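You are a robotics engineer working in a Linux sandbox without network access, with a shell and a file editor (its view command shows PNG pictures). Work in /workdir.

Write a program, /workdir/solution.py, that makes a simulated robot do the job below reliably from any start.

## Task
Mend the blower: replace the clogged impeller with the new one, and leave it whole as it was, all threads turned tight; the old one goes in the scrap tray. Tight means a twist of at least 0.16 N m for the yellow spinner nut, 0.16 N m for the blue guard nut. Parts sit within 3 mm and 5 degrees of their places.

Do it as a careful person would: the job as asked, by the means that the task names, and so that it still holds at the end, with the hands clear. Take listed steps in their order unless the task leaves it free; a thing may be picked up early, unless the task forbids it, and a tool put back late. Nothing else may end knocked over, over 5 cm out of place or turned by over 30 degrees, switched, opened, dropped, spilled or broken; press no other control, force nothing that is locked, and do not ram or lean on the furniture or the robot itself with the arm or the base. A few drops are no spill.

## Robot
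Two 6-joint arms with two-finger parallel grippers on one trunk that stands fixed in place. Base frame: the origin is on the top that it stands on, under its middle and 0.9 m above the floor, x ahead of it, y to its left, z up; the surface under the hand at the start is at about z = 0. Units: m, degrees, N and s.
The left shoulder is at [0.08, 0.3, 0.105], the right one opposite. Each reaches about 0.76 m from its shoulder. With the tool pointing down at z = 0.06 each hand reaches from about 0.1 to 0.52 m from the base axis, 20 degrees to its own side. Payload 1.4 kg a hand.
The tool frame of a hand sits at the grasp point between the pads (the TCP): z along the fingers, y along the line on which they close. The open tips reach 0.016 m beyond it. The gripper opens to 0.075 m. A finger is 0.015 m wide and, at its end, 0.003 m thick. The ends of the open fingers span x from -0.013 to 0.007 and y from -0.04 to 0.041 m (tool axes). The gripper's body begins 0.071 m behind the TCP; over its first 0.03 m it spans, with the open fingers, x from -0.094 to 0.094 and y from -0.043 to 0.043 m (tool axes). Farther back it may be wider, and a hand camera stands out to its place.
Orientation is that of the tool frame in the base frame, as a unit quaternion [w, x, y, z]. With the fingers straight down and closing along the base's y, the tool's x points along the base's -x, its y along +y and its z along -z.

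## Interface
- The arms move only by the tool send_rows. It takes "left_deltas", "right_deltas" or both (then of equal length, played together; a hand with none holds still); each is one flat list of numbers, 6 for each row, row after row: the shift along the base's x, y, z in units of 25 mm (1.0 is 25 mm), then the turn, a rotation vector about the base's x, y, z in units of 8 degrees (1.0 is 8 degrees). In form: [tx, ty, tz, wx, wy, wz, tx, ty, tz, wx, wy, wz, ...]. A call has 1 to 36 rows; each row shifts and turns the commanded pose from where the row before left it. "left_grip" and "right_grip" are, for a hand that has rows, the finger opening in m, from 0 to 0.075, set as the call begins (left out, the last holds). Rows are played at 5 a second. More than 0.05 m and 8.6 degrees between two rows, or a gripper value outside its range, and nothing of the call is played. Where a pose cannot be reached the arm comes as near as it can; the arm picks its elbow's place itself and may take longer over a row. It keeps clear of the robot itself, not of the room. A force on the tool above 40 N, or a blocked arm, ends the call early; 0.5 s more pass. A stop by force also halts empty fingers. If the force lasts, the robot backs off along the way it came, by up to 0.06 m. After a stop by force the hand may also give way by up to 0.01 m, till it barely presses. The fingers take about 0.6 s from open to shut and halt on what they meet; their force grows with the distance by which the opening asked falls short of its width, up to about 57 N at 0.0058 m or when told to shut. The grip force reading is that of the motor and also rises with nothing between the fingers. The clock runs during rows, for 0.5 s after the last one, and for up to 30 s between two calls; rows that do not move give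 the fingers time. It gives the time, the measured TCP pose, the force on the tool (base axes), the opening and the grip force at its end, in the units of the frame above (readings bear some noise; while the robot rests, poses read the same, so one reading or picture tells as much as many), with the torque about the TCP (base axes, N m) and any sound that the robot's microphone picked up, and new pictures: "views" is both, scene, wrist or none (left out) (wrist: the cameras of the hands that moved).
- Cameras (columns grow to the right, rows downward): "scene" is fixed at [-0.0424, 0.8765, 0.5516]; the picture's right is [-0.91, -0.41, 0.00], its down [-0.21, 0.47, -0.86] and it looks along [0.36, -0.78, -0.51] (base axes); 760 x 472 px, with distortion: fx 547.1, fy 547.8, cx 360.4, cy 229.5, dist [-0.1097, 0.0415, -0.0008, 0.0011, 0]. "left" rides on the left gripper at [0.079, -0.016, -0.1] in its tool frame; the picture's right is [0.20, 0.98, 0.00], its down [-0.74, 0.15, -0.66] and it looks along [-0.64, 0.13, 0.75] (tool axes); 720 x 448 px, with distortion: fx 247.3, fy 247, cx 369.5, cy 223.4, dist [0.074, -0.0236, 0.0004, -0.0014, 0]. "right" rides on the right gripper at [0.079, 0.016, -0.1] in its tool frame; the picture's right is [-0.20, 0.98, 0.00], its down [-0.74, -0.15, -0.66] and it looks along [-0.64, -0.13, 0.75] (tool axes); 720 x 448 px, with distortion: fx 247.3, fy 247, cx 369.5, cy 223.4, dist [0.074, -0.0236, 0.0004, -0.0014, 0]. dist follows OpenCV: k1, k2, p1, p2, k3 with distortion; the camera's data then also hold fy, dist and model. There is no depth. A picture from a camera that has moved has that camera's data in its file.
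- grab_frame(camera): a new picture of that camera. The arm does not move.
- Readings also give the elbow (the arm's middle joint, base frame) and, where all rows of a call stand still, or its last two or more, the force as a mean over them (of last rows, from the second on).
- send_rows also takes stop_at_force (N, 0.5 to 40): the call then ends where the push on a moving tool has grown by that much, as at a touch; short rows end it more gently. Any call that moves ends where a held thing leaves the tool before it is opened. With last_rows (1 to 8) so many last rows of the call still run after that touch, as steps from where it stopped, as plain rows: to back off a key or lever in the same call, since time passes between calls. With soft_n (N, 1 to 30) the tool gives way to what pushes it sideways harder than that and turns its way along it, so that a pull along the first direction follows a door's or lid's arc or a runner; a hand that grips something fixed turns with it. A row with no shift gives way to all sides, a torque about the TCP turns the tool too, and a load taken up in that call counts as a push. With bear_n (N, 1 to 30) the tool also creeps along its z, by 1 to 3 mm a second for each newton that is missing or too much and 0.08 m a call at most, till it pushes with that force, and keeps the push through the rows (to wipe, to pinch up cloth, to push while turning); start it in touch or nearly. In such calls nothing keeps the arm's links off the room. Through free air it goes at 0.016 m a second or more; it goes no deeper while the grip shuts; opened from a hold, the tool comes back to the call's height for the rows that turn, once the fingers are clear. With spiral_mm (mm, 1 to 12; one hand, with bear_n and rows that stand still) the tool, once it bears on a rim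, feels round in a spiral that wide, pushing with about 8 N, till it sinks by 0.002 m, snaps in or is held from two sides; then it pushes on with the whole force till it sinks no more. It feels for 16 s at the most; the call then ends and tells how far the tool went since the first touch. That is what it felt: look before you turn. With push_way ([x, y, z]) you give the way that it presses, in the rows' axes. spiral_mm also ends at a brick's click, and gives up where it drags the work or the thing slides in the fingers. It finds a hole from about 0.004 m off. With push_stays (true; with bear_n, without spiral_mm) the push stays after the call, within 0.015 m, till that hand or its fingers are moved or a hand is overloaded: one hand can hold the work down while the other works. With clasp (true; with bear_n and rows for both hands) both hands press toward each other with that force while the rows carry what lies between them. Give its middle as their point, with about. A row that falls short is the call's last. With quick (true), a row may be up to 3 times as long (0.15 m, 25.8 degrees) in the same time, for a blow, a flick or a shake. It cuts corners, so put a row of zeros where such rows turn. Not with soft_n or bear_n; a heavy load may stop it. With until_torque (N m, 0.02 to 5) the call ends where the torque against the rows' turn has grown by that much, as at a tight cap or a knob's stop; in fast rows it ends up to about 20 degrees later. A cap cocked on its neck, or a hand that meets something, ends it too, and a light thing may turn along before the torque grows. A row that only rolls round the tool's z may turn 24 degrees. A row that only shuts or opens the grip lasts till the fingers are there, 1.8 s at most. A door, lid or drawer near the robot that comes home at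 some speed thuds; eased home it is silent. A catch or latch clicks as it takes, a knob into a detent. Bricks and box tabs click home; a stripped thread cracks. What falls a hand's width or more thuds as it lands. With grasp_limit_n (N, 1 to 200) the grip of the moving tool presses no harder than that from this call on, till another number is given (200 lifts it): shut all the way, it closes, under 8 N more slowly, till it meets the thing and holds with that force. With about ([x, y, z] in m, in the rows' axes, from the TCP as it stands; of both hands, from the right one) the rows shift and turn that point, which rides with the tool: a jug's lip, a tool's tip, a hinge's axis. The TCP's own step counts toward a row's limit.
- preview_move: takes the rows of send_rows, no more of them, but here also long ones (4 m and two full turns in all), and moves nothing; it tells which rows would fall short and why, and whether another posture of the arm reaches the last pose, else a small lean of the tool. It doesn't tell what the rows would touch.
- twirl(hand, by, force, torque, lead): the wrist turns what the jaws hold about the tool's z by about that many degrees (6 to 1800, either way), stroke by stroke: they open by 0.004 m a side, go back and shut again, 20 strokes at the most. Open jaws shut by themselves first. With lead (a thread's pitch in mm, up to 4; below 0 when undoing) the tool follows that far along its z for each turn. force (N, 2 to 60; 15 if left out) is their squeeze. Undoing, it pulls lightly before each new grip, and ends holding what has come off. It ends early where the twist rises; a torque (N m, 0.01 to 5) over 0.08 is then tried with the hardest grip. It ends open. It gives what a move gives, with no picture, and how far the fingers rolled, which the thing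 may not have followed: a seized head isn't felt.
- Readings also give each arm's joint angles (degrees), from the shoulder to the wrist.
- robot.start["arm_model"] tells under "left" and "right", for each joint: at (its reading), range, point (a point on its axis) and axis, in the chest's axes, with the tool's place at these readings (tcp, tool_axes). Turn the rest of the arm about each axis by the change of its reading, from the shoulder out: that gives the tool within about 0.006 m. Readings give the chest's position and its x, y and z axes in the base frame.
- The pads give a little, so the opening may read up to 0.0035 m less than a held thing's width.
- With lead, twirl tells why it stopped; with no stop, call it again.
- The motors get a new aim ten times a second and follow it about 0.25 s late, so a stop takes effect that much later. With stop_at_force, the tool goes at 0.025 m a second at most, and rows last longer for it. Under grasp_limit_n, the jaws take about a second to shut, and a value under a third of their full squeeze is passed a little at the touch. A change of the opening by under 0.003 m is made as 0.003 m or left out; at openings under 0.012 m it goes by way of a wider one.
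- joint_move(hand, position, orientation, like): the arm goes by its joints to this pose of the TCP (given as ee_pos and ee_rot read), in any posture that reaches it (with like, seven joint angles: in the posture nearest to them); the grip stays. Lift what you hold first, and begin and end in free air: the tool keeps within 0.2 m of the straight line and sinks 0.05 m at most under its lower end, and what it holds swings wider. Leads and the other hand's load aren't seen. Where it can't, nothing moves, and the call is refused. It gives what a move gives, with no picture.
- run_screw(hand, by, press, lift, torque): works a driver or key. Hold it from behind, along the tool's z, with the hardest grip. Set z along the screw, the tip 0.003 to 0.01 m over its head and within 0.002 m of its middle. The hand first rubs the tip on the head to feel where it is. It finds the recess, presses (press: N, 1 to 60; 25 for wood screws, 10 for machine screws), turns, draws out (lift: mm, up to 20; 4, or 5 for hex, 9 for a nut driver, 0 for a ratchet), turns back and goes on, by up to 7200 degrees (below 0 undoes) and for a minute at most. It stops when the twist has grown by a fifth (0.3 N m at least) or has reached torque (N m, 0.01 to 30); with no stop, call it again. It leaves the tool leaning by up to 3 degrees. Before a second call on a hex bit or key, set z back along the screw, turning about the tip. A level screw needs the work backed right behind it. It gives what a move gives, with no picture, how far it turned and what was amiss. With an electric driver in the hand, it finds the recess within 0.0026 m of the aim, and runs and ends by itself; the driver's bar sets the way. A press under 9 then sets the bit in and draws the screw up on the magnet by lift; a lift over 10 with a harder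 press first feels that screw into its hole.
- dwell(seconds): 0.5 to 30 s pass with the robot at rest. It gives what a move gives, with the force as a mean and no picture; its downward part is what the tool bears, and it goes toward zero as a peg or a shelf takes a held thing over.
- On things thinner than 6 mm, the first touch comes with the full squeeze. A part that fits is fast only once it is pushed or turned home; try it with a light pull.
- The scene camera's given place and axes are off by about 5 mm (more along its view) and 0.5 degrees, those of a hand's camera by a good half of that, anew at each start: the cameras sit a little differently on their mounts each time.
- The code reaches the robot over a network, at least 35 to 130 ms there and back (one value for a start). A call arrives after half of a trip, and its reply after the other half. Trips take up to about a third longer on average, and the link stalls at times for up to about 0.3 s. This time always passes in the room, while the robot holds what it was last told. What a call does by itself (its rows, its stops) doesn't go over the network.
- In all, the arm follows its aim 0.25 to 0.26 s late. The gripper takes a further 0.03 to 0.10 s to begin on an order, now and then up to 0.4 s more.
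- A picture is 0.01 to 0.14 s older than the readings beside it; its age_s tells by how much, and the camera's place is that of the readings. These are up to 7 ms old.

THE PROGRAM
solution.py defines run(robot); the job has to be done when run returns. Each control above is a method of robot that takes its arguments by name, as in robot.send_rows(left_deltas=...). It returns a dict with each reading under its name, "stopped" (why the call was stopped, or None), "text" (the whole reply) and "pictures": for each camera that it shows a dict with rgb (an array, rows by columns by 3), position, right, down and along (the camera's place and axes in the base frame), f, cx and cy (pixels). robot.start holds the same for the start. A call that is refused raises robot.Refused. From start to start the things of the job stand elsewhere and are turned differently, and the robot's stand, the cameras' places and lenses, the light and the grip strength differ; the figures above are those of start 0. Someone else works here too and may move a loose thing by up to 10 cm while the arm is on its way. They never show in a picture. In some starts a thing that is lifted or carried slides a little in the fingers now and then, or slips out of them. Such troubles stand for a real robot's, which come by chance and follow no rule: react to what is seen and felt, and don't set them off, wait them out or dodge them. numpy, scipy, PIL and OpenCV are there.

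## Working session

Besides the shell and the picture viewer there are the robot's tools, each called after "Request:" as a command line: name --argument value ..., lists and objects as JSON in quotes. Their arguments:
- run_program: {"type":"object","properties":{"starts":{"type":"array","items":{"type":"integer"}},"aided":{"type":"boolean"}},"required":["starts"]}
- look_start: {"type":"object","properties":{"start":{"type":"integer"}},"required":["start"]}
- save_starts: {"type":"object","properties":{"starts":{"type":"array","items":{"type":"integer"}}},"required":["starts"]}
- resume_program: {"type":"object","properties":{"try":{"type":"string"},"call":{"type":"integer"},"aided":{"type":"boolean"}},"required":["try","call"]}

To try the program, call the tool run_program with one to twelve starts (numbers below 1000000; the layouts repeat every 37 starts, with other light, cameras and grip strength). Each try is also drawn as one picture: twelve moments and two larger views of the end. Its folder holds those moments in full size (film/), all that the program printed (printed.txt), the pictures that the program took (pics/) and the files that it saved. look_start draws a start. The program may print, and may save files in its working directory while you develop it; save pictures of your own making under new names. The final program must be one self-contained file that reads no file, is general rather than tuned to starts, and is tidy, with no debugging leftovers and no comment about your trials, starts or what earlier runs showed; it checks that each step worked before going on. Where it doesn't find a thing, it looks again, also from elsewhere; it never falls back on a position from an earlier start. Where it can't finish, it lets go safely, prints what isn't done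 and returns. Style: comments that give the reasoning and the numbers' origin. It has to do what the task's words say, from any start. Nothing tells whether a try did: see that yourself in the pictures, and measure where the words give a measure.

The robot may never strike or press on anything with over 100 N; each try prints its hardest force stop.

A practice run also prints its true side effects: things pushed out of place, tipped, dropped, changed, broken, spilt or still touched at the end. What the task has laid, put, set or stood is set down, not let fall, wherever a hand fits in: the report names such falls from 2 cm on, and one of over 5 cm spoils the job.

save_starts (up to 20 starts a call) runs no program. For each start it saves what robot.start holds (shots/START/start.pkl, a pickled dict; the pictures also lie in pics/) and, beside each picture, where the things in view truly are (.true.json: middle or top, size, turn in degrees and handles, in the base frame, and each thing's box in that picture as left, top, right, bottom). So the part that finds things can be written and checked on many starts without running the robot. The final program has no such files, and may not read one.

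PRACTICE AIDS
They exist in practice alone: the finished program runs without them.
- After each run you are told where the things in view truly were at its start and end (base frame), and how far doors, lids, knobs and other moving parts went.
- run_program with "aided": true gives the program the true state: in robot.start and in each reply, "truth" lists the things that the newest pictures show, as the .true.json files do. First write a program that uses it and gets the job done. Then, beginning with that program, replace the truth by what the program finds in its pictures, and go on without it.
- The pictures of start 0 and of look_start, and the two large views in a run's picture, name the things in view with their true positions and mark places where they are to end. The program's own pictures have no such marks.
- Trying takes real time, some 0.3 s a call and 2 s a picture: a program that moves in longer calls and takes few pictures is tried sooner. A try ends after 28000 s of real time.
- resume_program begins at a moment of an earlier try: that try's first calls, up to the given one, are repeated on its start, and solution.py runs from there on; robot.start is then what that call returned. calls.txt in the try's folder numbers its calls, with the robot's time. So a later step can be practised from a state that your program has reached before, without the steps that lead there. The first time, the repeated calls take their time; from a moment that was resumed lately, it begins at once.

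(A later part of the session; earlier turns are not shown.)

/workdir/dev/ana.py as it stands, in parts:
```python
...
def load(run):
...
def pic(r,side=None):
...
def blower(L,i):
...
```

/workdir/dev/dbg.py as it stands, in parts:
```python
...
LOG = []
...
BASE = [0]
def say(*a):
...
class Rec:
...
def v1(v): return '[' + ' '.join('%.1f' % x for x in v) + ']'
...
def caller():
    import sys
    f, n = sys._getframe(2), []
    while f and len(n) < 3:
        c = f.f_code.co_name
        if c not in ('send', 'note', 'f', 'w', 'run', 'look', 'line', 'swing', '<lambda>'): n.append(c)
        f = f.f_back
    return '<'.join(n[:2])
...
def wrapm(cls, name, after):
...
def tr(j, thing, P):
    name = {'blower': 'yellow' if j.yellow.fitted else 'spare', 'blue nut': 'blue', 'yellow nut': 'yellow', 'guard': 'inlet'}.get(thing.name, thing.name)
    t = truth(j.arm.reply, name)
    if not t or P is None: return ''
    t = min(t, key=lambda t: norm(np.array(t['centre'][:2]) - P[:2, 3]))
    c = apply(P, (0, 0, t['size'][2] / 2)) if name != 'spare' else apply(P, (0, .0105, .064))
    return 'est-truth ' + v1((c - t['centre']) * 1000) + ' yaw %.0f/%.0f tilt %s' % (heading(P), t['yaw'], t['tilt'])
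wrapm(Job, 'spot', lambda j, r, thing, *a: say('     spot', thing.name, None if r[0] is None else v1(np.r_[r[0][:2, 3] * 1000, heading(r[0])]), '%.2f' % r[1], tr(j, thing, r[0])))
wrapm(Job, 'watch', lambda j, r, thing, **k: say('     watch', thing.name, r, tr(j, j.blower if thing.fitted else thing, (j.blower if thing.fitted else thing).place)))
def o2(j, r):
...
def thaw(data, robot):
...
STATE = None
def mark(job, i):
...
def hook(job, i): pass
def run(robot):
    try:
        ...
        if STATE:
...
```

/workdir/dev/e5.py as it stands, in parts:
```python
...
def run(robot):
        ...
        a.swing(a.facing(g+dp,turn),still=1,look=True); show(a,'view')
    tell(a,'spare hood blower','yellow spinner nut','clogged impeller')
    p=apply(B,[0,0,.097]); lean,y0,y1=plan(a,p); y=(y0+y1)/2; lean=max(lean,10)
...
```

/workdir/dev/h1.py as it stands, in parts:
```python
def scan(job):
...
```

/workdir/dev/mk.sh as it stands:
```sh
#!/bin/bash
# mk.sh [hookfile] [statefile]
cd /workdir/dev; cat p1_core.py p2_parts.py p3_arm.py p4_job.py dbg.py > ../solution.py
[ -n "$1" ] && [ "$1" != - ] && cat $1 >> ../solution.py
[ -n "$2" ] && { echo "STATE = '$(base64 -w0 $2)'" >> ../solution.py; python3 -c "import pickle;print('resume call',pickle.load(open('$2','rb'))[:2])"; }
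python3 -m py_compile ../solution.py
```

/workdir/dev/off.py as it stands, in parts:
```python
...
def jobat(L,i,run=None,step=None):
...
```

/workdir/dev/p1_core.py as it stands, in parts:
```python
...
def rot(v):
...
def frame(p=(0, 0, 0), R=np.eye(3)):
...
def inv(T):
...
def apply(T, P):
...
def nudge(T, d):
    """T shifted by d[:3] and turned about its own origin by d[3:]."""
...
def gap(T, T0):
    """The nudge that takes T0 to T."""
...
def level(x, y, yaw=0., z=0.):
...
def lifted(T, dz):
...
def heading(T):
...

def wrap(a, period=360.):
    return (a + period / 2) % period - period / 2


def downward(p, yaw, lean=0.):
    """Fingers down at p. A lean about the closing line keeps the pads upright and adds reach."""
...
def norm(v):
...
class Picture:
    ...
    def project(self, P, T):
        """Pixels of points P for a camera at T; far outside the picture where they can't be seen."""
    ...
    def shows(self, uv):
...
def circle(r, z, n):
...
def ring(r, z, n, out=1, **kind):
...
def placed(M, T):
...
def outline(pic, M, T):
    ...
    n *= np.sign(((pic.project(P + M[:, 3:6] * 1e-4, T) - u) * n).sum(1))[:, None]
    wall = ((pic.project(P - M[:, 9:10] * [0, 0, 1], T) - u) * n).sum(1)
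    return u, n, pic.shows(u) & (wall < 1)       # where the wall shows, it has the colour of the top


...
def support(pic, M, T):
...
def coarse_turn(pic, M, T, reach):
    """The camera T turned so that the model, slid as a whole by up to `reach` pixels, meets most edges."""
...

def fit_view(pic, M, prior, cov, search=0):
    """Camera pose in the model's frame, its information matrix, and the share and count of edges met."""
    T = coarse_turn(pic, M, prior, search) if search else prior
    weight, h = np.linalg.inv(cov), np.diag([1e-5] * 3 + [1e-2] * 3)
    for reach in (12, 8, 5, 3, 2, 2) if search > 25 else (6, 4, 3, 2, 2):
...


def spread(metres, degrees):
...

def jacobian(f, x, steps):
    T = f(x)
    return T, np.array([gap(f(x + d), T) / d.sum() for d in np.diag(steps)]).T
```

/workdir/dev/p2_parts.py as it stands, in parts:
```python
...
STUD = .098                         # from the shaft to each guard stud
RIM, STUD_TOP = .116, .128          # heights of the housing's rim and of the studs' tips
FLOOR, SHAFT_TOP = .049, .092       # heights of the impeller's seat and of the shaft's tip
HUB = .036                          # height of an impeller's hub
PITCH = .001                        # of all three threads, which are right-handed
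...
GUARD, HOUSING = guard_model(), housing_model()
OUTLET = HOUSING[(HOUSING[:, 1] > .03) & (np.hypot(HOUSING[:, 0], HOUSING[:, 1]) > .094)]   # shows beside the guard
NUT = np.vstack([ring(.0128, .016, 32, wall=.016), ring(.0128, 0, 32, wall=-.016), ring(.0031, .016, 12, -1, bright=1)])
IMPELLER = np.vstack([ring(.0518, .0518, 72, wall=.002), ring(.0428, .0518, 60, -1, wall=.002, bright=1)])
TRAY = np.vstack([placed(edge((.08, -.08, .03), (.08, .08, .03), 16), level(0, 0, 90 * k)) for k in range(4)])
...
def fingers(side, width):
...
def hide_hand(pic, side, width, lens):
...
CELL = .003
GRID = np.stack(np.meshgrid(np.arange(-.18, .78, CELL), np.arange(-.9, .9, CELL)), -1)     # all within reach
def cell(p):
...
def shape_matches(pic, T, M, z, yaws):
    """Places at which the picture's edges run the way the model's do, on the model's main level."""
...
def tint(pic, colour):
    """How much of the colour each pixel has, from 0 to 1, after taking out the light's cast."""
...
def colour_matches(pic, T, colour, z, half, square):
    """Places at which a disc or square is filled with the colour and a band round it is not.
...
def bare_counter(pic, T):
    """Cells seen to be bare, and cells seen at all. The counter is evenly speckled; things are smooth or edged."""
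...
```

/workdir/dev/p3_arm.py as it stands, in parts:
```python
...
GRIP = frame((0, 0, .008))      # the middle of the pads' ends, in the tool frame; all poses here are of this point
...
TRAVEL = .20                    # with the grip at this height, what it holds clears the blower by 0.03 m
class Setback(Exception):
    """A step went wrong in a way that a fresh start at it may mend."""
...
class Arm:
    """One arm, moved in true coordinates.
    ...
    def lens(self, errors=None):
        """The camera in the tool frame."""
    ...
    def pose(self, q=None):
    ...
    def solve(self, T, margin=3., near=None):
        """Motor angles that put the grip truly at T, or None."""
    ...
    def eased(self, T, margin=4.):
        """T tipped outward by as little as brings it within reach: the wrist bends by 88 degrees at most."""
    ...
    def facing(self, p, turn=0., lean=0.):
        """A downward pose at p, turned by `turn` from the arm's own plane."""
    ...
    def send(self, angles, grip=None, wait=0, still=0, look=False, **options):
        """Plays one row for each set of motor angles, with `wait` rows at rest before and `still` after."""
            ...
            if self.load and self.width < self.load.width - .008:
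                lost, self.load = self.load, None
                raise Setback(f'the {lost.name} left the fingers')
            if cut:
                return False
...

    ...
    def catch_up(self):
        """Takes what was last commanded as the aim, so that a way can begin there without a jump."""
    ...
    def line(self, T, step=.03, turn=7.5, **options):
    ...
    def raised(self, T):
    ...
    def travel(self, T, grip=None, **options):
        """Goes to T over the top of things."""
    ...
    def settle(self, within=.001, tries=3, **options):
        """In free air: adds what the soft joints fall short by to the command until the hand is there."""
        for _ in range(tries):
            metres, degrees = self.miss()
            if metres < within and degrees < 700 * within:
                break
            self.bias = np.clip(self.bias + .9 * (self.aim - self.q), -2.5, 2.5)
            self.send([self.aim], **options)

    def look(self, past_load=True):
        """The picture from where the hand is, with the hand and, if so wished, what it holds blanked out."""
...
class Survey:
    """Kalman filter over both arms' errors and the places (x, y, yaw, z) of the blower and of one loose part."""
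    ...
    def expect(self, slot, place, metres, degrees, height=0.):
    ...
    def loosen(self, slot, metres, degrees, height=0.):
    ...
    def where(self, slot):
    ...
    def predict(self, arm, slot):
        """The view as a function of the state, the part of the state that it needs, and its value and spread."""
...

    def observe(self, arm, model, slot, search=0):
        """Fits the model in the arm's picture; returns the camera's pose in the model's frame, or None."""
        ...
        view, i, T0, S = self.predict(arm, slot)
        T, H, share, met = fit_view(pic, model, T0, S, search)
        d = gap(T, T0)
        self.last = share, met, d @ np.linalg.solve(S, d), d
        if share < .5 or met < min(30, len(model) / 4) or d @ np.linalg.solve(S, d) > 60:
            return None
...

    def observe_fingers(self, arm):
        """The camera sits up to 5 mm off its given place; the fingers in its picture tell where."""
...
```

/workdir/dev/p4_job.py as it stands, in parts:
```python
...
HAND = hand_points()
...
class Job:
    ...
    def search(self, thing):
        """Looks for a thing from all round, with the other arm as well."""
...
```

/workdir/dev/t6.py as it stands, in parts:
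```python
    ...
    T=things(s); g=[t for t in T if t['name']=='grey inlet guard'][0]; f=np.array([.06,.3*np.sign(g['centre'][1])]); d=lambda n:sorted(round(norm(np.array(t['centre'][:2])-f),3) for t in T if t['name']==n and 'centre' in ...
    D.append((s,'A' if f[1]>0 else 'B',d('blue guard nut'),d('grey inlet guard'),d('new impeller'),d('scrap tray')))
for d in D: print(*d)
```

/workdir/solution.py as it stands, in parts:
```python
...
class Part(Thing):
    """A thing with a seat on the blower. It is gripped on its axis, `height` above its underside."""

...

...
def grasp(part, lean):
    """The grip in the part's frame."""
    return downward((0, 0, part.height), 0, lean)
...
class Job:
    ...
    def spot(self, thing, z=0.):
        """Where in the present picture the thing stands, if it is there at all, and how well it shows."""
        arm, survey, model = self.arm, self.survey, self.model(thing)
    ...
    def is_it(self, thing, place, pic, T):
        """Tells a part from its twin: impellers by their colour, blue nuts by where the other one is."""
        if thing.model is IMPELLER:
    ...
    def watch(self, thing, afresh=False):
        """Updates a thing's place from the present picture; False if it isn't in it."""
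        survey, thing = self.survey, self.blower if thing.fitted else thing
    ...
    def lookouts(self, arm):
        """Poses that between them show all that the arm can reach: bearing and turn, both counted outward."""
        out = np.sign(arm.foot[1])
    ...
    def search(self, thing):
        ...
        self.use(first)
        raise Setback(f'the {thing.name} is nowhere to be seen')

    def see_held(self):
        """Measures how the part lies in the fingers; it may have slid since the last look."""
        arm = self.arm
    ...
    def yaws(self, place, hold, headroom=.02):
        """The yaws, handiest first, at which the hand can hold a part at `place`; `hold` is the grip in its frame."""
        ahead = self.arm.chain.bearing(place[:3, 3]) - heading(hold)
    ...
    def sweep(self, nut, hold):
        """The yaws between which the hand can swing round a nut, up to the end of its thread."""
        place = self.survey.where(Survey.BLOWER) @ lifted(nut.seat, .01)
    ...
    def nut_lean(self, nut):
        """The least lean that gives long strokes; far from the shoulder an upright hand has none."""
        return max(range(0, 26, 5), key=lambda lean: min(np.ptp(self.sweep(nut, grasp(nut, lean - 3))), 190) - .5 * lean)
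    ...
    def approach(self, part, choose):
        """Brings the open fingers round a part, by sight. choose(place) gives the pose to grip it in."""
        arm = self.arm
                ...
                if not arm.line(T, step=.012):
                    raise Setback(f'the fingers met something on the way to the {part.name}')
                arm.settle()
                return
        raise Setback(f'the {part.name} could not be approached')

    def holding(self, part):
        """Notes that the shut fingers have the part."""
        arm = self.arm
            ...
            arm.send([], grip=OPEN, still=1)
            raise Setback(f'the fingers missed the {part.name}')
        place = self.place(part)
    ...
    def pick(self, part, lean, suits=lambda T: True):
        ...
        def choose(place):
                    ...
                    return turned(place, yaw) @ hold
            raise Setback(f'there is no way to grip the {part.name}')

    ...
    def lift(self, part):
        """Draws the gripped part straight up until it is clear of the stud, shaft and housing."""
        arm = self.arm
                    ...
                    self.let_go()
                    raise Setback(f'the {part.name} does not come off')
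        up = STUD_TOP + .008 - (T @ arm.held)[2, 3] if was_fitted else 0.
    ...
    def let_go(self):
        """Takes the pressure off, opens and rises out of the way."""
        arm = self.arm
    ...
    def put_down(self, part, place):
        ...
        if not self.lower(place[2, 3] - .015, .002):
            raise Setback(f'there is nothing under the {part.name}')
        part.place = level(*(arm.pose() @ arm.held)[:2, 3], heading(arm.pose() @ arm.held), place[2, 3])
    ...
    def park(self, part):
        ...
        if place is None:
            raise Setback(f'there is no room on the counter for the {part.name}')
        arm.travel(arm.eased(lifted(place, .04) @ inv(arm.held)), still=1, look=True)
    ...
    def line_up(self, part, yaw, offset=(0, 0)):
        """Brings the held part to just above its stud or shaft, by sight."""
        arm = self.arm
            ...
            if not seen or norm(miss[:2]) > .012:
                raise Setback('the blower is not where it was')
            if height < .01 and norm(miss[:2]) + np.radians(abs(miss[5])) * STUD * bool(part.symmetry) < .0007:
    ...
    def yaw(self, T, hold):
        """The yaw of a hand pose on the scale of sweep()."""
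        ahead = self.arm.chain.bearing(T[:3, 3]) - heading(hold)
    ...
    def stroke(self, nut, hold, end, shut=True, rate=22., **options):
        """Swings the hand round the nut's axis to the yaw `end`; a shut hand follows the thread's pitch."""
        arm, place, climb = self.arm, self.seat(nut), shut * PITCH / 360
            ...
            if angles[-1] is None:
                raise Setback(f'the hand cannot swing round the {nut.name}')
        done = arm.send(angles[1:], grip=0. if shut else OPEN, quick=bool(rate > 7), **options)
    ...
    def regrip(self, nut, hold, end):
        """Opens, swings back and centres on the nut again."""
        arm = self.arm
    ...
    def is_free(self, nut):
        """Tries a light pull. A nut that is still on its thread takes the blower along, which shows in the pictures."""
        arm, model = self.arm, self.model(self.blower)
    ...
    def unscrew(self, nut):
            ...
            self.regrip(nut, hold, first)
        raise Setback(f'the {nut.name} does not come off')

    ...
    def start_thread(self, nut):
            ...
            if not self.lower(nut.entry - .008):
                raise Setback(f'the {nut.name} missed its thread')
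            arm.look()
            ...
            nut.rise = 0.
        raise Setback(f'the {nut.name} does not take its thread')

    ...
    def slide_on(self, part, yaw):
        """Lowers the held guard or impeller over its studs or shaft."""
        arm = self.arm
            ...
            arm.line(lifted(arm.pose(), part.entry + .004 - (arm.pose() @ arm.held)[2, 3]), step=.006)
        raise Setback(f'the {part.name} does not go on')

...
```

```bash
cd /workdir/dev; cat > v3.py <<'E'
from off import *
L=load('010_start4')
for i in range(58,78):
    r=L[i]; d=r['dbg']; k=r['call'][1]; R=np.reshape(k['right_deltas'],(-1,6))
    print(i,len(R),(R.sum(0)*([25]*3+[8]*3)).round(1),'P' if r['pictures'] else ' ',(np.array(r['right_ee_pos'])*1000).round(1),(d['tcp'][:3,3]*1000).round(1),'sent',(d['sent'][:3,3]*1000).round(1),'%.1f'%r['clock'])
E
python3 v3.py
```

```text
58 1 [0. 0. 0. 0. 0. 0.] P [259.1 -16.7 153.7] [258.4 -15.8 153.8] sent [258.8 -16.6 153.2] 154.7
59 1 [-1.2  0.8 -1.  -0.   0.1 -0. ]   [258.2 -15.9 152.9] [258.2 -15.9 152.9] sent [257.6 -15.7 152.2] 155.5
60 1 [-0.3 -1.3 -0.7 -0.1  0.  -0.2]   [257.5 -17.2 151.9] [257.5 -17.2 151.9] sent [257.3 -17.  151.5] 156.3
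61 1 [0. 0. 0. 0. 0. 0.] P [257.3 -17.3 151.6] [256.7 -16.8 151.7] sent [257.3 -17.  151.5] 157.0
62 1 [ 0.2 -0.2 -0.  -0.   0.  -0. ]   [257.1 -17.6 151.5] [257.1 -17.6 151.5] sent [257.5 -17.2 151.5] 157.9
63 1 [ 0.8  0.1  0.5  0.2 -0.2  0.2]   [257.9 -16.3 152.8] [257.9 -16.3 152.8] sent [258.3 -17.1 152. ] 158.8
64 1 [ 0.1 -1.1 -0.6 -0.  -0.   0.1]   [258.2 -17.9 151.3] [258.2 -17.9 151.3] sent [258.5 -18.1 151.4] 159.5
65 1 [-0.1  0.4  0.7  0.2 -0.  -0.1]   [256.8 -17.1 151.2] [256.8 -17.1 151.2] sent [258.3 -17.7 152.1] 160.3
66 1 [0. 0. 0. 0. 0. 0.] P [256.8 -17.1 151.2] [256.5 -16.6 151.6] sent [258.3 -17.7 152.1] 161.0
67 1 [-0.2  0.1  0.  -0.   0.  -0. ]   [257.4 -17.  151.9] [257.4 -17.  151.9] sent [258.1 -17.7 152.1] 161.9
68 1 [ 0.4 -0.4  0.2  0.1  0.  -0.3]   [257.7 -17.8 151.6] [257.7 -17.8 151.6] sent [258.5 -18.  152.3] 162.7
69 1 [ 0.1  0.4  0.4 -0.2  0.   0.1]   [258.1 -16.7 152.8] [258.1 -16.7 152.8] sent [258.7 -17.7 152.8] 163.4
70 1 [-0.2 -0.6 -0.6 -0.4  0.1 -0.1]   [257.6 -16.7 151.7] [257.6 -16.7 151.7] sent [258.5 -18.3 152.1] 164.2
71 1 [0. 0. 0. 0. 0. 0.] P [257.6 -16.7 151.7] [257.  -16.2 152.2] sent [258.5 -18.3 152.1] 164.9
72 1 [ 0.1 -0.1 -1.   0.   0.  -0. ]   [257.3 -18.5 150. ] [257.3 -18.5 150. ] sent [258.6 -18.4 151.1] 165.8
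73 2 [-0.  -0.  -1.5 -0.   0.   0. ]   [257.8 -18.7 148.7] [257.8 -18.7 148.7] sent [258.6 -18.4 149.6] 166.8
74 2 [ 0.1  0.6 -1.5  0.1 -0.   0. ]   [257.8 -18.4 148.3] [257.8 -18.4 148.3] sent [258.6 -17.9 148.1] 167.7
75 2 [ 0.1  0.4 -1.5  0.1 -0.  -0. ]   [256.9 -17.7 147.9] [256.9 -17.7 147.9] sent [258.7 -17.4 146.6] 168.7
76 2 [ 0.5  0.1 -1.5  0.1  0.  -0.1]   [257.4 -18.  147.7] [257.4 -18.  147.7] sent [259.2 -17.4 145.1] 169.6
77 1 [0. 0. 0. 0. 0. 0.] P [257.5 -18.  147.9] [256.6 -17.3 148.1] sent [259.2 -17.4 145.1] 170.4
```

```bash
cd /workdir/dev; cat > v4.py <<'E'
from off import *
for run,idx in (('010_start4',(58,61,66,71,77)),('010_start34',(108,111,116,121,126,141,143,145,149))):
    L=load(run); B=blower(L,idx[0])
    for i in idx:
        r=L[i]; d=r['dbg']; M,T,x,slot=r['fits'][-1]; p=pic(r); lens=nudge(d['mount'],d['errors'][9:])
        hide_hand(p,d['side'],.024,lens); 
        T,H,sh,met=fit_view(p,M,T,spread(.01,5))
        tcpv=B@T@inv(lens); e=np.array(r['right_ee_pos'])
        print(i,'vis-sent',((tcpv[:3,3]-d['sent'][:3,3])*1000).round(1),'read-sent',((e-d['sent'][:3,3])*1000).round(1),'vis-read',((tcpv[:3,3]-e)*1000).round(1),'vis-cam',((tcpv[:3,3]-d['tcp'][:3,3])*1000).round(1),met)
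for run in ('010_start4','010_start34','009_start0'):
    L=load(run); D=[]
    for r in L[1:]:
        d=r.get('dbg')
        if d and d['side'] in r['pictures']:
            s=d['side']; E=frame(r[s+'_ee_pos'],Rotation.from_quat(np.roll(r[s+'_ee_rot'],-1)).as_matrix()); D.append((s=='right',*gap(inv(E)@d['tcp'],np.eye(4))*[1000,1000,1000,1,1,1]))
    D=np.array(D); D=D[D[:,0]==np.median(D[:,0])][:,1:]; print(run,D.mean(0),D.std(0))
E
python3 v4.py
```

```text
58 vis-sent [1.9 0.1 1. ] read-sent [ 0.3 -0.1  0.5] vis-read [1.6 0.2 0.5] vis-cam [ 2.3 -0.7  0.4] 93
61 vis-sent [ 1.4 -0.1  0.6] read-sent [ 0.  -0.3  0.1] vis-read [1.3 0.2 0.5] vis-cam [ 1.9 -0.3  0.5] 89
66 vis-sent [ 0.4  0.7 -0. ] read-sent [-1.5  0.6 -0.9] vis-read [1.9 0.1 0.9] vis-cam [ 2.1 -0.4  0.5] 89
71 vis-sent [0.5 1.8 0.7] read-sent [-0.9  1.6 -0.4] vis-read [1.4 0.2 1.2] vis-cam [ 2.  -0.3  0.7] 85
77 vis-sent [-0.9 -0.1  3.9] read-sent [-1.7 -0.6  2.8] vis-read [0.8 0.5 1.1] vis-cam [ 1.7 -0.2  0.9] 84
108 vis-sent [0.1 1.2 5.1] read-sent [-1.   0.   1.3] vis-read [1.1 1.2 3.8] vis-cam [1.1 2.  4. ] 117
111 vis-sent [0.6 1.6 5.6] read-sent [-0.   0.3  1.3] vis-read [0.6 1.4 4.3] vis-cam [0.8 2.4 4.4] 123
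116 vis-sent [0.1 1.5 5.2] read-sent [-0.8 -0.3  1.2] vis-read [0.9 1.8 3.9] vis-cam [0.8 3.1 3.9] 123
121 vis-sent [0.2 0.4 4.9] read-sent [-0.5 -1.1  0.9] vis-read [0.7 1.5 4. ] vis-cam [1.  2.7 4. ] 120
126 vis-sent [-0.3  0.8  8.9] read-sent [-0.7 -0.2  3.4] vis-read [0.4 1.1 5.5] vis-cam [0.7 2.3 5.3] 121
141 vis-sent [-0.5  1.7  5.4] read-sent [-0.8 -0.3  1.2] vis-read [0.2 2.  4.1] vis-cam [0.6 2.9 4. ] 125
143 vis-sent [-0.5  1.6  5.8] read-sent [-0.9 -0.3  1.5] vis-read [0.4 2.  4.3] vis-cam [0.6 3.  4.1] 122
145 vis-sent [-0.5  1.7  6. ] read-sent [-0.9 -0.2  1.5] vis-read [0.4 1.9 4.4] vis-cam [0.6 2.9 4.2] 119
149 vis-sent [0.1 0.4 6.5] read-sent [-0.5 -0.7  2. ] vis-read [0.6 1.1 4.4] vis-cam [0.8 2.  4.4] 121
010_start4 [-0.54 -0.01 -0.09 -0.09 -0.03  0.03] [0.53 0.23 0.2  0.05 0.04 0.05]
010_start34 [ 0.59 -0.04 -0.14 -0.06 -0.01  0.  ] [0.57 0.33 0.29 0.04 0.05 0.04]
009_start0 [ 0.24  0.04  0.05 -0.02 -0.05 -0.02] [0.3  0.18 0.18 0.05 0.06 0.05]
```

```bash
cd /workdir/dev; cat > v5.py <<'E'
from off import *
import re
L=load('010_start0'); job=jobat(L,len(L)-1); arm=job.arms[0]; arm.errors=np.zeros(15)
def H2():
    cam=[(x,y,z) for x in (.07,.1) for y in (-.04,-.02,0,.02,.04) for z in (-.1,-.125)]
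    return np.vstack([HAND,cam])
for l in open('/workdir/runs/010_start0/scan.txt'):
    a=l.split('|')[0].split(); az,z,turn,lean=map(float,a[1:]); m=re.search(r"\(row (\d+): ([^;]*)",l)
    if not m or 'body' not in m.group(2): continue
    r=.28-.01*(int(m.group(1))-2)   # last good
    P=apply(downward(apply(level(*arm.foot,az),(r,0,z)),az+turn,lean),H2())
    d=np.linalg.norm(P[:,:2]-arm.foot,axis=1); i=d.argmin()
    print('%d/%.0f/%d/%d r%.2f d%.0f z%.0f;'%(az,z*1000,turn,lean,r,d[i]*1000,P[i,2]*1000),end=' ')
print()
arm.errors=np.zeros(15)
for r in (.2,.25,.3,.35,.4,.45):
    p=apply(level(*arm.foot,0),(r,0,.013)); print(r,[(t,[l for l in (-38,-30,-20) if arm.solve(downward(p,t,l),4.) is not None][:1],[l for l in (38,30,20) if arm.solve(downward(p,t,l),4.) is not None][:1]) for t in (0,40,60,80,100)])
E
python3 v5.py
```

```text
40/12/0/0 r0.17 d70 z112; 40/12/0/10 r0.19 d70 z118; 40/12/0/20 r0.20 d63 z95; 40/12/0/35 r0.21 d47 z166; 40/12/40/0 r0.13 d39 z91; 40/12/40/10 r0.13 d39 z74; 40/12/40/20 r0.14 d45 z56; 40/12/40/35 r0.15 d51 z176; 40/12/-40/0 r0.14 d46 z91; 40/12/-40/10 r0.15 d51 z72; 40/12/-40/20 r0.14 d45 z56; 40/12/-40/35 r0.22 d103 z57; 40/12/80/0 r0.14 d93 z91; 40/12/80/10 r0.14 d93 z150; 40/12/80/20 r0.14 d93 z87; 40/12/80/35 r0.13 d83 z95; 40/12/-80/0 r0.13 d83 z91; 40/12/-80/10 r0.13 d83 z88; 40/12/-80/20 r0.13 d83 z87; 40/12/-80/35 r0.15 d103 z90; 40/30/0/0 r0.16 d60 z130; 40/30/0/10 r0.18 d60 z136; 40/30/0/20 r0.21 d73 z113; 40/30/0/35 r0.22 d57 z184; 40/30/40/0 r0.12 d32 z109; 40/30/40/10 r0.12 d32 z94; 40/30/40/20 r0.13 d39 z77; 40/30/40/35 r0.14 d45 z49; 40/30/-40/0 r0.13 d39 z109; 40/30/-40/10 r0.14 d45 z90; 40/30/-40/20 r0.15 d52 z74; 40/30/-40/35 r0.13 d39 z55; 40/30/80/0 r0.13 d83 z109; 40/30/80/10 r0.14 d93 z168; 40/30/80/20 r0.14 d93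 z105; 40/30/80/35 r0.14 d93 z108; 40/30/-80/0 r0.13 d83 z109; 40/30/-80/10 r0.14 d93 z168; 40/30/-80/20 r0.14 d93 z105; 40/30/-80/35 r0.14 d93 z108; 40/133/0/35 r0.15 d2 z271; -40/30/0/0 r0.16 d60 z130; -40/30/0/20 r0.21 d73 z113; -40/30/40/0 r0.10 d20 z109; -40/30/40/20 r0.13 d39 z77; -40/30/-40/0 r0.13 d39 z109; -40/30/-40/20 r0.15 d52 z74; -40/30/80/0 r0.13 d83 z109; -40/30/80/20 r0.14 d93 z105; -40/30/-80/0 r0.13 d83 z109; -40/30/-80/20 r0.14 d93 z105; 
0.2 [(0, [-38], [38]), (40, [-38], [38]), (60, [-38], [38]), (80, [-38], [38]), (100, [-38], [20])]
0.25 [(0, [-30], [38]), (40, [-38], [38]), (60, [-38], [38]), (80, [-38], [38]), (100, [-38], [30])]
0.3 [(0, [-20], [38]), (40, [-30], [38]), (60, [-38], [38]), (80, [-38], [38]), (100, [-38], [30])]
0.35 [(0, [], [38]), (40, [-20], [38]), (60, [-30], [38]), (80, [-38], [38]), (100, [-38], [30])]
0.4 [(0, [], [38]), (40, [], [38]), (60, [-20], [38]), (80, [-38], [38]), (100, [-38], [30])]
0.45 [(0, [], [38]), (40, [], [38]), (60, [], [38]), (80, [-20], [38]), (100, [-38], [30])]
```

```bash
cd /workdir/dev; mkdir -p bak1; cp p*.py dbg.py bak1/; python3 - <<'E'
import re
def sub(f,a,b,n=1):
    s=open(f).read(); assert s.count(a)>=1,(f,a); assert n==0 or s.count(a)==n,(f,a,s.count(a)); open(f,'w').write(s.replace(a,b))
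f='p1_core.py'
sub(f,'''    wall = ((pic.project(P - M[:, 9:10] * [0, 0, 1], T) - u) * n).sum(1)
    return u, n, pic.shows(u) & (wall < 1)       # where the wall shows, it has the colour of the top
''','''    up = np.cross(M[:, 3:6], M[:, 6:9])
    wall = ((pic.project(P - M[:, 9:10] * up, T) - u) * n).sum(1)       # where it shows, it has the top's colour
    from_above = (((T[:3, 3] - P) * up).sum(1) > 0) | (M[:, 9] == 0) & (M[:, 10] == 0)
    return u, n, pic.shows(u) & (wall < 1) & from_above
''')
sub(f,'''def fit_view(pic, M, prior, cov, search=0):
    """Camera pose in the model's frame, its information matrix, and the share and count of edges met."""
    T = coarse_turn(pic, M, prior, search) if search else prior
''','''def fit_view(pic, M, prior, cov, search=0, start=None):
    """Camera pose in the model's frame, its information matrix, and the share and count of edges met."""
    T = start if start is not None else coarse_turn(pic, M, prior, search) if search else prior
''')
sub(f,'''def jacobian(f, x, steps):
    T = f(x)
    return T, np.array([gap(f(x + d), T) / d.sum() for d in np.diag(steps)]).T''','''def jacobian(f, x, steps):
    T = f(x)
    return T, np.array([gap(f(x + d), T) / d.sum() for d in np.diag(steps)]).T


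def fit_pose(pic, M, place, eye, metres, degrees, search=0):
    """The pose of a model that is thought to be at `place` before a camera at `eye`, and the share and count met."""
    T0, J = jacobian(lambda x: inv(nudge(place, x)) @ eye, np.zeros(6), [1e-5] * 3 + [.01] * 3)
    cov = J @ spread(metres, degrees) @ J.T + spread(.0001, .03)
    T, _, share, met = fit_view(pic, M, T0, cov, search)
    likely = gap(T, T0) @ np.linalg.solve(cov, gap(T, T0)) < 25
    return eye @ inv(T), share * likely, met * likely


def best_turn(pic, M, T, symmetry):
    """The camera T taken round the model's axis to where most edges are met."""
    return max((level(0, 0, a) @ T for a in np.arange(0, symmetry, 3)), key=lambda T: support(pic, M, T))''')
sub(f,'''def wrap(a''','''def turned(T, yaw):
    """T turned about its own z until it has the heading `yaw`."""
    return T @ level(0, 0, yaw - heading(T))


def tilt(T):
    return np.degrees(np.arccos(np.clip(T[2, 2], -1, 1)))


def wrap(a''')
f='p2_parts.py'
sub(f,'''NUT = np.vstack([ring(.0128, .016, 32, wall=.016), ring(.0128, 0, 32, wall=-.016), ring(.0031, .016, 12, -1, bright=1)])
''','''# A nut is a grooved wheel, 12 mm thick, on a collar of 4 mm; its edges as seen from above and from below.
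FLIP = frame((0, 0, .016), rot((0, 180, 0)))
BORE = ring(.0032, .016, 12, -1, bright=1)
NUT = np.vstack([ring(.0127, .016, 32, wall=.012), ring(.0127, .004, 32, wall=-.012), BORE,
                 placed(np.vstack([ring(.0127, .012, 32, wall=.012), ring(.0127, 0, 32, wall=-.012), BORE]), FLIP)])
''')
f='p3_arm.py'
sub(f,'''                lost, self.load = self.load, None
''','''                lost, self.load = self.load, None
                lost.lose()
''')
sub(f,'''    def observe(self, arm, model, slot, search=0):''','''    def observe(self, arm, model, slot, search=0, start=None):''')
sub(f,'''fit_view(pic, model, T0, S, search)''','''fit_view(pic, model, T0, S, search, start)''')
sub(f,'''met < min(30, len(model) / 4)''','''met < min(30, len(model) / 8)''')
sub(f,'''self.bias + .9 * (self.aim - self.q)''','''self.bias + (.9 if metres > .002 else .6) * (self.aim - self.q)''')
sub(f,'''        """In free air: adds what the soft joints fall short by to the command until the hand is there."""
''','''        """In free air: adds what the soft joints fall short by to the command until the hand is there.

        The hand comes to rest with a scatter of about 0.7 mm, so a small miss is made up only in part.
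        """
''')
E
cat > p4_job.py <<'E'


# ---------------------------------------------------------------- the job

class Thing:
    def __init__(self, name, model, footprint, colour=None, symmetry=0):
        self.name, self.model, self.colour = name, model, colour
        self.footprint = np.array(footprint)    # discs (x, y, radius) that it covers
        self.symmetry = symmetry                # the least turn that leaves it looking the same; 0 if round
        self.place = None
        self.fitted = False                     # it is on the blower
        self.astray = False                     # it fell, and may lie anywhere and any way up


class Part(Thing):
    """A thing with a seat on the blower. It is gripped on its axis, `height` above its underside."""

    def __init__(self, seat, entry, height, width, *thing, **looks):
        super().__init__(*thing, **looks)
        self.seat, self.height, self.width = seat, height, width
        self.entry = entry          # height of its underside where it meets the stud or shaft
        self.rise = 0.              # how far a nut stands above its seat

    def lose(self):
        self.astray, self.fitted, self.place, self.rise = True, False, None, 0.


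def hand_points():
    """The hand's underside in the grip's frame: body, camera, wrist, and the fingers' slanted backs."""
    x, y = np.meshgrid(np.linspace(-.094, .1, 20), np.linspace(-.045, .045, 10))
    camera = [np.linspace((.1, -.03, z), (.1, .03, z), 5) for z in (-.1, -.125)]
    wrist = [circle(.045, z, 20) for z in np.arange(-.1, -.24, -.02)]
    backs = [np.linspace((-.03, side, -.02), (-.06, side, -.052), 5) for side in (-.024, .024)]
    return np.vstack([np.c_[x.ravel(), y.ravel(), np.full(x.size, -.079)], *camera, *wrist, *backs])


HAND = hand_points()
OPEN = .042         # leaves 8 mm beside a nut, knob or hub, and still fits into the impeller
TIPS = apply(inv(GRIP), fingers('right', OPEN)[:, :5].reshape(-1, 3))
TRAY_FLOOR = .004
THREAD = .006       # a nut comes off after six turns
TWIST = .4          # N m as read: the 0.16 asked for, twice over, and 0.05 for the wrist's friction
ROLL = 38           # the most that the hand can lean with its fingers on the counter
# Second and later tries at a stud go round it, in case the pictures mislead by a millimetre.
OFFSETS = [(0, 0), (0, 0)] + [circle(.0012, 0, 6)[k, :2] for k in (0, 2, 4, 1, 3, 5)]


def grasp(part, lean):
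    """The grip in the part's frame."""
    return downward((0, 0, part.height), 0, lean)


def levelled(place, z):
    return level(*place[:2, 3], heading(place), z)


class Job:
    def __init__(self, robot):
        self.arms = [Arm(robot, 'left'), Arm(robot, 'right')]
        self.arm = self.arms[0]
        self.survey = Survey(self.arms)
        self.bare = np.zeros(GRID.shape[:2], bool)
        self.blower = Thing('blower', None, [(0, 0, .115), (.05, .06, .06)], symmetry=360)
        self.tray = Thing('scrap tray', TRAY, [(0, 0, .1)], 'red', 90)
        nut, wheel = (.0135, .024), (.030, .024)
        self.blue = [Part(level(x, 0, 0, .1205), STUD_TOP, *nut, 'blue nut', NUT, [(0, 0, .013)], 'blue') for x in (-STUD, STUD)]
        self.yellow = Part(level(0, 0, 0, FLOOR + HUB), SHAFT_TOP, *nut, 'yellow nut', NUT, [(0, 0, .013)], 'yellow')
        self.guard = Part(level(0, 0, 0, RIM), STUD_TOP, .017, .026, 'guard', GUARD,
                          [(0, 0, .087), (-STUD, 0, .014), (STUD, 0, .014)], symmetry=180)
        self.old = Part(level(0, 0, 0, FLOOR), SHAFT_TOP, *wheel, 'clogged impeller', IMPELLER, [(0, 0, .052)], 'brown')
        self.new = Part(level(0, 0, 0, FLOOR), SHAFT_TOP, *wheel, 'new impeller', IMPELLER, [(0, 0, .052)])
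        self.parts = [*self.blue, self.guard, self.yellow, self.old, self.new]
        for part in self.parts:
            part.fitted = part is not self.new
        self.guard_spot = None      # kept free for the guard, which needs most room
        self.guard_yaw = None       # the way round that it came off
        self.anchor = None          # where the blower stood when the work on a nut began

    # ------------------------------------------------------------ seeing

    def seat(self, part):
        return self.survey.where(Survey.BLOWER) @ lifted(part.seat, part.rise)

    def place(self, thing):
        return self.seat(thing) if thing.fitted else thing.place

    def model(self, thing):
        if thing is not self.blower:
            return thing.model
        closed = self.guard.fitted
        shown = [p for p in self.parts if p.fitted and (p.seat[2, 3] >= RIM) == closed]
        return np.vstack([OUTLET if closed else HOUSING] + [placed(p.model, lifted(p.seat, p.rise)) for p in shown])

    def guesses(self, thing, z):
        """Rough places for a thing that stands at the height z."""
        pic, eye = self.arm.look(), self.arm.camera()
        if thing.model is NUT:
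            found = colour_matches(pic, eye, thing.colour, z + .01, .014, False)
        else:
            found = shape_matches(pic, eye, self.model(thing), z, np.arange(0, thing.symmetry + 1, 30))
        return [level(x, y, yaw, z) for x, y, yaw, _ in found]

    def spot(self, thing):
        """Where in the present picture the thing stands, if it is there at all, and how well it shows."""
        arm, survey, model = self.arm, self.survey, self.model(thing)
        pic, eye = arm.look(), arm.camera()
        if thing is self.tray:
            found = colour_matches(pic, eye, 'red', .025, .08, True)
            return (level(*found[0][:3]), found[0][3]) if found and found[0][3] > .2 else (None, 0)
        best = None, 0
        for guess in self.guesses(thing, 0.):
            survey.expect(Survey.LOOSE, guess, .01, 8 * bool(thing.symmetry), .003)
            *_, T, S = survey.predict(arm, Survey.LOOSE)
            T, _, share, met = fit_view(pic, model, T, S, 30 if thing.symmetry else 8)
            for _ in range(2 * bool(thing.symmetry)):       # the rings have given its middle; now try every turn
                T, _, share, met = fit_view(pic, model, best_turn(pic, model, T, thing.symmetry), spread(.005, 2), 26 * (share < .5))
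            if share > .6 and met > max(best[1], len(model) / 8) and self.is_it(thing, eye @ inv(T)):
                best = eye @ inv(T), met
                if share > .75:
                    break
        return best

    def spot_astray(self, part):
        """The pose of a part that fell: on the counter or in or on the blower, a nut also upside down or on its side."""
        pic, eye = self.arm.look(), self.arm.camera()
        lies, loose = [np.eye(4)], (.015, [10, 10, 5])
        if part.model is NUT:
            on_side = frame((-.01, 0, .013), rot((0, 90, 0)))
            lies, loose = lies + [FLIP] + [level(0, 0, a) @ on_side for a in range(0, 360, 20)], (.003, [3, 3, 10])
        best = None, 0
        for z in 0., FLOOR, FLOOR + HUB, RIM + .004:
            for guess in self.guesses(part, z):
                if z and norm(gap(guess, self.blower.place)[:2]) > .115:
                    continue
                for lie in lies:
                    place, share, met = fit_pose(pic, part.model, guess @ lie, eye, [.006, .006, loose[0]], loose[1],
                                                 8 if part.model is NUT else 30)
                    if part.symmetry:
                        place = eye @ inv(best_turn(pic, part.model, inv(place) @ eye, part.symmetry))
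                    place, share, met = fit_pose(pic, part.model, place, eye, .002, 3)
                    if share > .6 and met * share > max(best[1], len(part.model) / 12) and self.is_it(part, place):
                        best = place, met * share
        return best[0]

    def is_it(self, thing, place):
        """Tells a part from its twin: impellers by their colour, blue nuts by where the other one is."""
        if thing.model is IMPELLER:
            pic = self.arm.look()
            u = pic.project(apply(place, circle(.047, .052, 40)), self.arm.camera())
            u = u[pic.shows(u)].astype(int)
            return len(u) > 0 and (np.median(tint(pic, 'brown')[u[:, 1], u[:, 0]]) > .5) == (thing.colour == 'brown')
        twins = [self.place(p) for p in self.blue if p is not thing and thing in self.blue]
        return all(twin is None or norm(gap(twin, place)[:2]) > .02 for twin in twins)

    def watch(self, thing, afresh=False):
        """Updates a thing's place from the present picture; False if it isn't in it."""
        arm, survey, thing = self.arm, self.survey, self.blower if thing.fitted else thing
        slot = Survey.BLOWER if thing is self.blower else Survey.LOOSE
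        if thing is self.tray or thing.astray:
            place = self.spot_astray(thing) if thing.astray else self.spot(thing)[0]
            thing.place = thing.place if place is None else place
            return place is not None
        if thing.place is not None and not afresh:
            if thing is self.blower:
                survey.loosen(slot, .001, .4)       # it stands loose and shifts under the work
            else:
                survey.expect(slot, thing.place, .005, 3, .0005)
            if survey.observe(arm, self.model(thing), slot, 20) is not None:
                thing.place = survey.where(slot)
                return True
        place, _ = self.spot(thing)
        if place is None:
            return False
        survey.expect(slot, levelled(place, 0.), .03, 4)
        if survey.observe(arm, self.model(thing), slot, start=inv(place) @ arm.camera()) is None:
            if thing is self.blower and thing.place is not None:
                survey.expect(slot, thing.place, .003, 1)
            return False
        thing.place = survey.where(slot)
        return True

    def lookouts(self, arm):
        """Poses that between them show all that the arm can reach: bearing and turn, both counted outward."""
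        out = np.sign(arm.foot[1])
        for bearing, turn in (-20, -70), (10, 80), (65, 80), (70, -80), (-55, -35), (-20, 70), (-55, -90), (115, -80):
            p = apply(level(*arm.foot, out * bearing), (.28, 0, TRAVEL))
            yield arm.facing(p, out * turn)

    def rest(self, arm):
        arm.travel(arm.facing(apply(level(*arm.foot, 75 * np.sign(arm.foot[1])), (.26, 0, TRAVEL))))

    def use(self, arm):
        if arm is not self.arm:
            self.rest(self.arm)
            self.arm = arm

    def search(self, thing):
        """Looks for a thing: round the hand, round the blower, then from all round, with the other arm as well."""
        first = self.arm
        near = [first.pose()] + [self.blower.place] * (self.blower.place is not None)
        views = [(first, first.facing(np.r_[T[:2, 3], TRAVEL], turn)) for T in near for turn in (0, 80, -80)]
        views += [(arm, T) for arm in sorted(self.arms, key=lambda a: a is not first) for T in self.lookouts(arm)]
        for arm, T in views:
            self.use(arm)
            arm.travel(T, grip=None if arm.load else OPEN, still=1, look=True)
            if self.watch(thing):
                return self.use(first)
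        self.use(first)
        raise Setback(f'the {thing.name} is nowhere to be seen')

    def see_held(self):
        """Measures how the part lies in the fingers; it may have slid since the last look."""
        arm = self.arm
        pic, model, eye = arm.look(past_load=False), arm.load.model, inv(GRIP) @ arm.lens()
        # The pads fix it across their faces; along them it is known only as well as the aim was.
        held, share, met = fit_pose(pic, model, arm.gripped, eye, [.0012, .0006, .0012], [.8, 1.5, 1])
        for search in (10, 30) * (share < .85):
            slid, *fit = fit_pose(pic, model, arm.gripped, eye, [.004, .0006, .004], [.8, 6, 1], search)
            if fit[0] > .6 and fit[1] > 1.15 * met:
                arm.gripped, held, (share, met) = slid, slid, fit
        self.survey.last = share, met, 0, gap(held, arm.held)
        if share > .6:
            arm.held = held

    # ------------------------------------------------------------ planning

    def things(self, but=None):
        return [t for t in [self.blower, self.tray, *self.parts] if t is not but and self.place(t) is not None]

    def room(self, P, but):
        """How near the points P come to any known thing or to the robot, all taken as solid down to the counter."""
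        tops = [apply(self.place(t), (HOUSING if t is self.blower else t.model)[:, :3]) for t in self.things(but)]
        tops = np.vstack(tops + [circle(.065, .2, 30) + [*foot, 0] for foot in (*[a.foot for a in self.arms], (0, 0))])
        return np.hypot(cdist(P[:, :2], tops[:, :2]), (P[:, 2:] - tops[:, 2]).clip(0)).min()

    def can(self, T, headroom=.02):
        """Whether the hand can be at T, and above it, without touching anything."""
        arm, P = self.arm, apply(T, HAND)
        return (arm.solve(T, 4.) is not None and arm.solve(lifted(T, headroom)) is not None
                and P[:, 2].min() > .011 and self.room(P, arm.load) > .012)

    def yaws(self, place, hold, headroom=.02):
        """The yaws, handiest first, at which the hand can hold a part at `place`; `hold` is the grip in its frame."""
        ahead = self.arm.chain.bearing(place[:3, 3]) - heading(hold)
        for turn in 0, 20, -20, 40, -40, 60, -60, 80, -80, 100, -100:
            if self.can(turned(place, ahead + turn) @ hold, headroom):
                yield ahead + turn

    def leans(self, part, *places):
        """The leans at which the part can be held at each of the places, which come with the headroom needed."""
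        for lean in range(5, 41, 5):
            if all(next(self.yaws(place, grasp(part, lean), headroom), None) is not None for place, headroom in places):
                yield lean

    def sweep(self, nut, hold):
        """The yaws between which the hand can swing round a nut, up to the end of its thread."""
        place = self.survey.where(Survey.BLOWER) @ lifted(nut.seat, .01)
        ahead, ends = self.arm.chain.bearing(place[:3, 3]) - heading(hold), []
        for way in -6, 6:
            yaw, q = ahead, self.arm.solve(turned(place, ahead) @ hold, 4.)
            while q is not None and abs(yaw - ahead) < 130:
                q = self.arm.solve(turned(place, yaw + way) @ hold, 4., q)
                yaw += way * (q is not None)
            ends.append(yaw)
        return ends

    def nut_lean(self, nut):
        """The least lean that gives long strokes; far from the shoulder an upright hand has none."""
        return max(range(0, 26, 5), key=lambda lean: min(np.ptp(self.sweep(nut, grasp(nut, lean - 3))), 190) - .5 * lean)

    def free_spots(self, part, *holds):
        """Places on the bare counter at which a part can be held in each of these ways, the handiest first."""
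        free = self.bare.astype(np.uint8)
        taken = [(t.footprint, self.place(t)) for t in self.things(part)]
        if self.guard_spot is not None and self.guard.fitted and part is not self.guard:
            taken.append((self.guard.footprint, self.guard_spot))
        for discs, place in taken:
            for x, y, r in discs:
                cv2.circle(free, cell(apply(place, (x, y, 0))), int(r / CELL) + 2, 0, -1)
        room = cv2.distanceTransform(free, cv2.DIST_L2, 5) * CELL
        spare = room - part.footprint[0, 2] - (.025 if part.model is NUT else 0)        # room for the fingers
        reach = np.linalg.norm(GRID - self.arm.foot, axis=2)
        cost = np.linalg.norm(GRID - self.blower.place[:2, 3], axis=2) + 2 * np.abs(reach - .3) - 20 * spare.clip(None, .015)
        cost = np.where((spare > -.004) & (reach > .2) & (reach < .45), cost, np.inf)[::3, ::3]
        for i in np.argsort(cost, axis=None)[:min(300, np.isfinite(cost).sum())]:
            spot = level(*GRID[::3, ::3].reshape(-1, 2)[i])
            for place in (turned(spot, yaw) for yaw in self.yaws(spot, holds[0])):
                if (all(room[cell(apply(place, (x, y, 0)))[::-1]] > r - .004 for x, y, r in part.footprint[1:])
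                        and all(self.can(place @ hold) for hold in holds[1:])):
                    yield place
                    break

    # ------------------------------------------------------------ handling

    def approach(self, part, choose):
        """Brings the open fingers round a part, by sight. choose(place) gives the pose to grip it in."""
        arm = self.arm
        for _ in range(5):
            if self.place(part) is None:
                self.search(part)
            for height in .06, .022:        # the last look is late, as the part may be moved meanwhile
                before = self.place(part)
                arm.travel(arm.eased(lifted(choose(before), height)), grip=OPEN, still=1, look=True)
                if not self.watch(part):
                    self.search(part)
                    break
                now = self.place(part)
                if norm(gap(now, before)[:3]) > .012 or now[:3, 2] @ before[:3, 2] < .9:
                    break
            else:
                T = choose(now)
                if norm(gap(T, arm.pose())[3:]) > 15:
                    arm.travel(arm.eased(lifted(T, .04)))
                if not arm.line(T, step=.012):
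                    raise Setback(f'the fingers met something on the way to the {part.name}')
                arm.settle()
                return
        raise Setback(f'the {part.name} could not be approached')

    def holding(self, part):
        """Notes that the shut fingers have the part."""
        arm = self.arm
        if abs(arm.width - part.width) > .005:
            part.lose()
            arm.send([], grip=OPEN, still=1)
            raise Setback(f'the fingers missed the {part.name}')
        place = self.place(part)
        arm.held = inv(arm.pose()) @ (place if part.symmetry or part.astray else turned(place, heading(arm.pose())))
        arm.held[1, 3] -= apply(arm.held, (0, 0, part.height))[1]       # the fingers centre it
        arm.load, arm.gripped = part, arm.held

    def pick(self, part, choose):
        self.approach(part, choose)
        self.arm.send([], grip=0., still=1)
        self.holding(part)
        self.lift(part)

    def take(self, part, lean, suits=lambda T: True):
        """Picks a part up at the given lean, unless the hand has it already."""
        def choose(place):
            for yaw in self.yaws(place, grasp(part, lean)) if lean is not None else []:
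                if suits(turned(place, yaw) @ grasp(part, lean)):
                    return turned(place, yaw) @ grasp(part, lean)
            part.astray = not part.fitted       # so it will be moved to a better place first
            raise Setback(f'there is no way to grip the {part.name}')

        if self.arm.load is not part:
            self.pick(part, choose)

    def lift(self, part):
        """Draws the gripped part straight up until it is clear of the stud, shaft and housing."""
        arm = self.arm
        T, was_fitted = arm.pose(arm.aim), part.fitted
        part.fitted, part.rise = False, 0.
        if was_fitted:
            part.place = None
        if was_fitted and part.model is not NUT:
            for z in np.arange(.01, part.entry - part.seat[2, 3] + .01, .01):
                arm.line(lifted(T, z), step=.006, still=1)
                if arm.force[2] < -10:      # the blower weighs about 13 N and would come along
                    part.fitted = True
                    arm.line(T)
                    self.let_go()
                    raise Setback(f'the {part.name} does not come off')
        up = STUD_TOP + .008 - (T @ arm.held)[2, 3] if was_fitted else 0.
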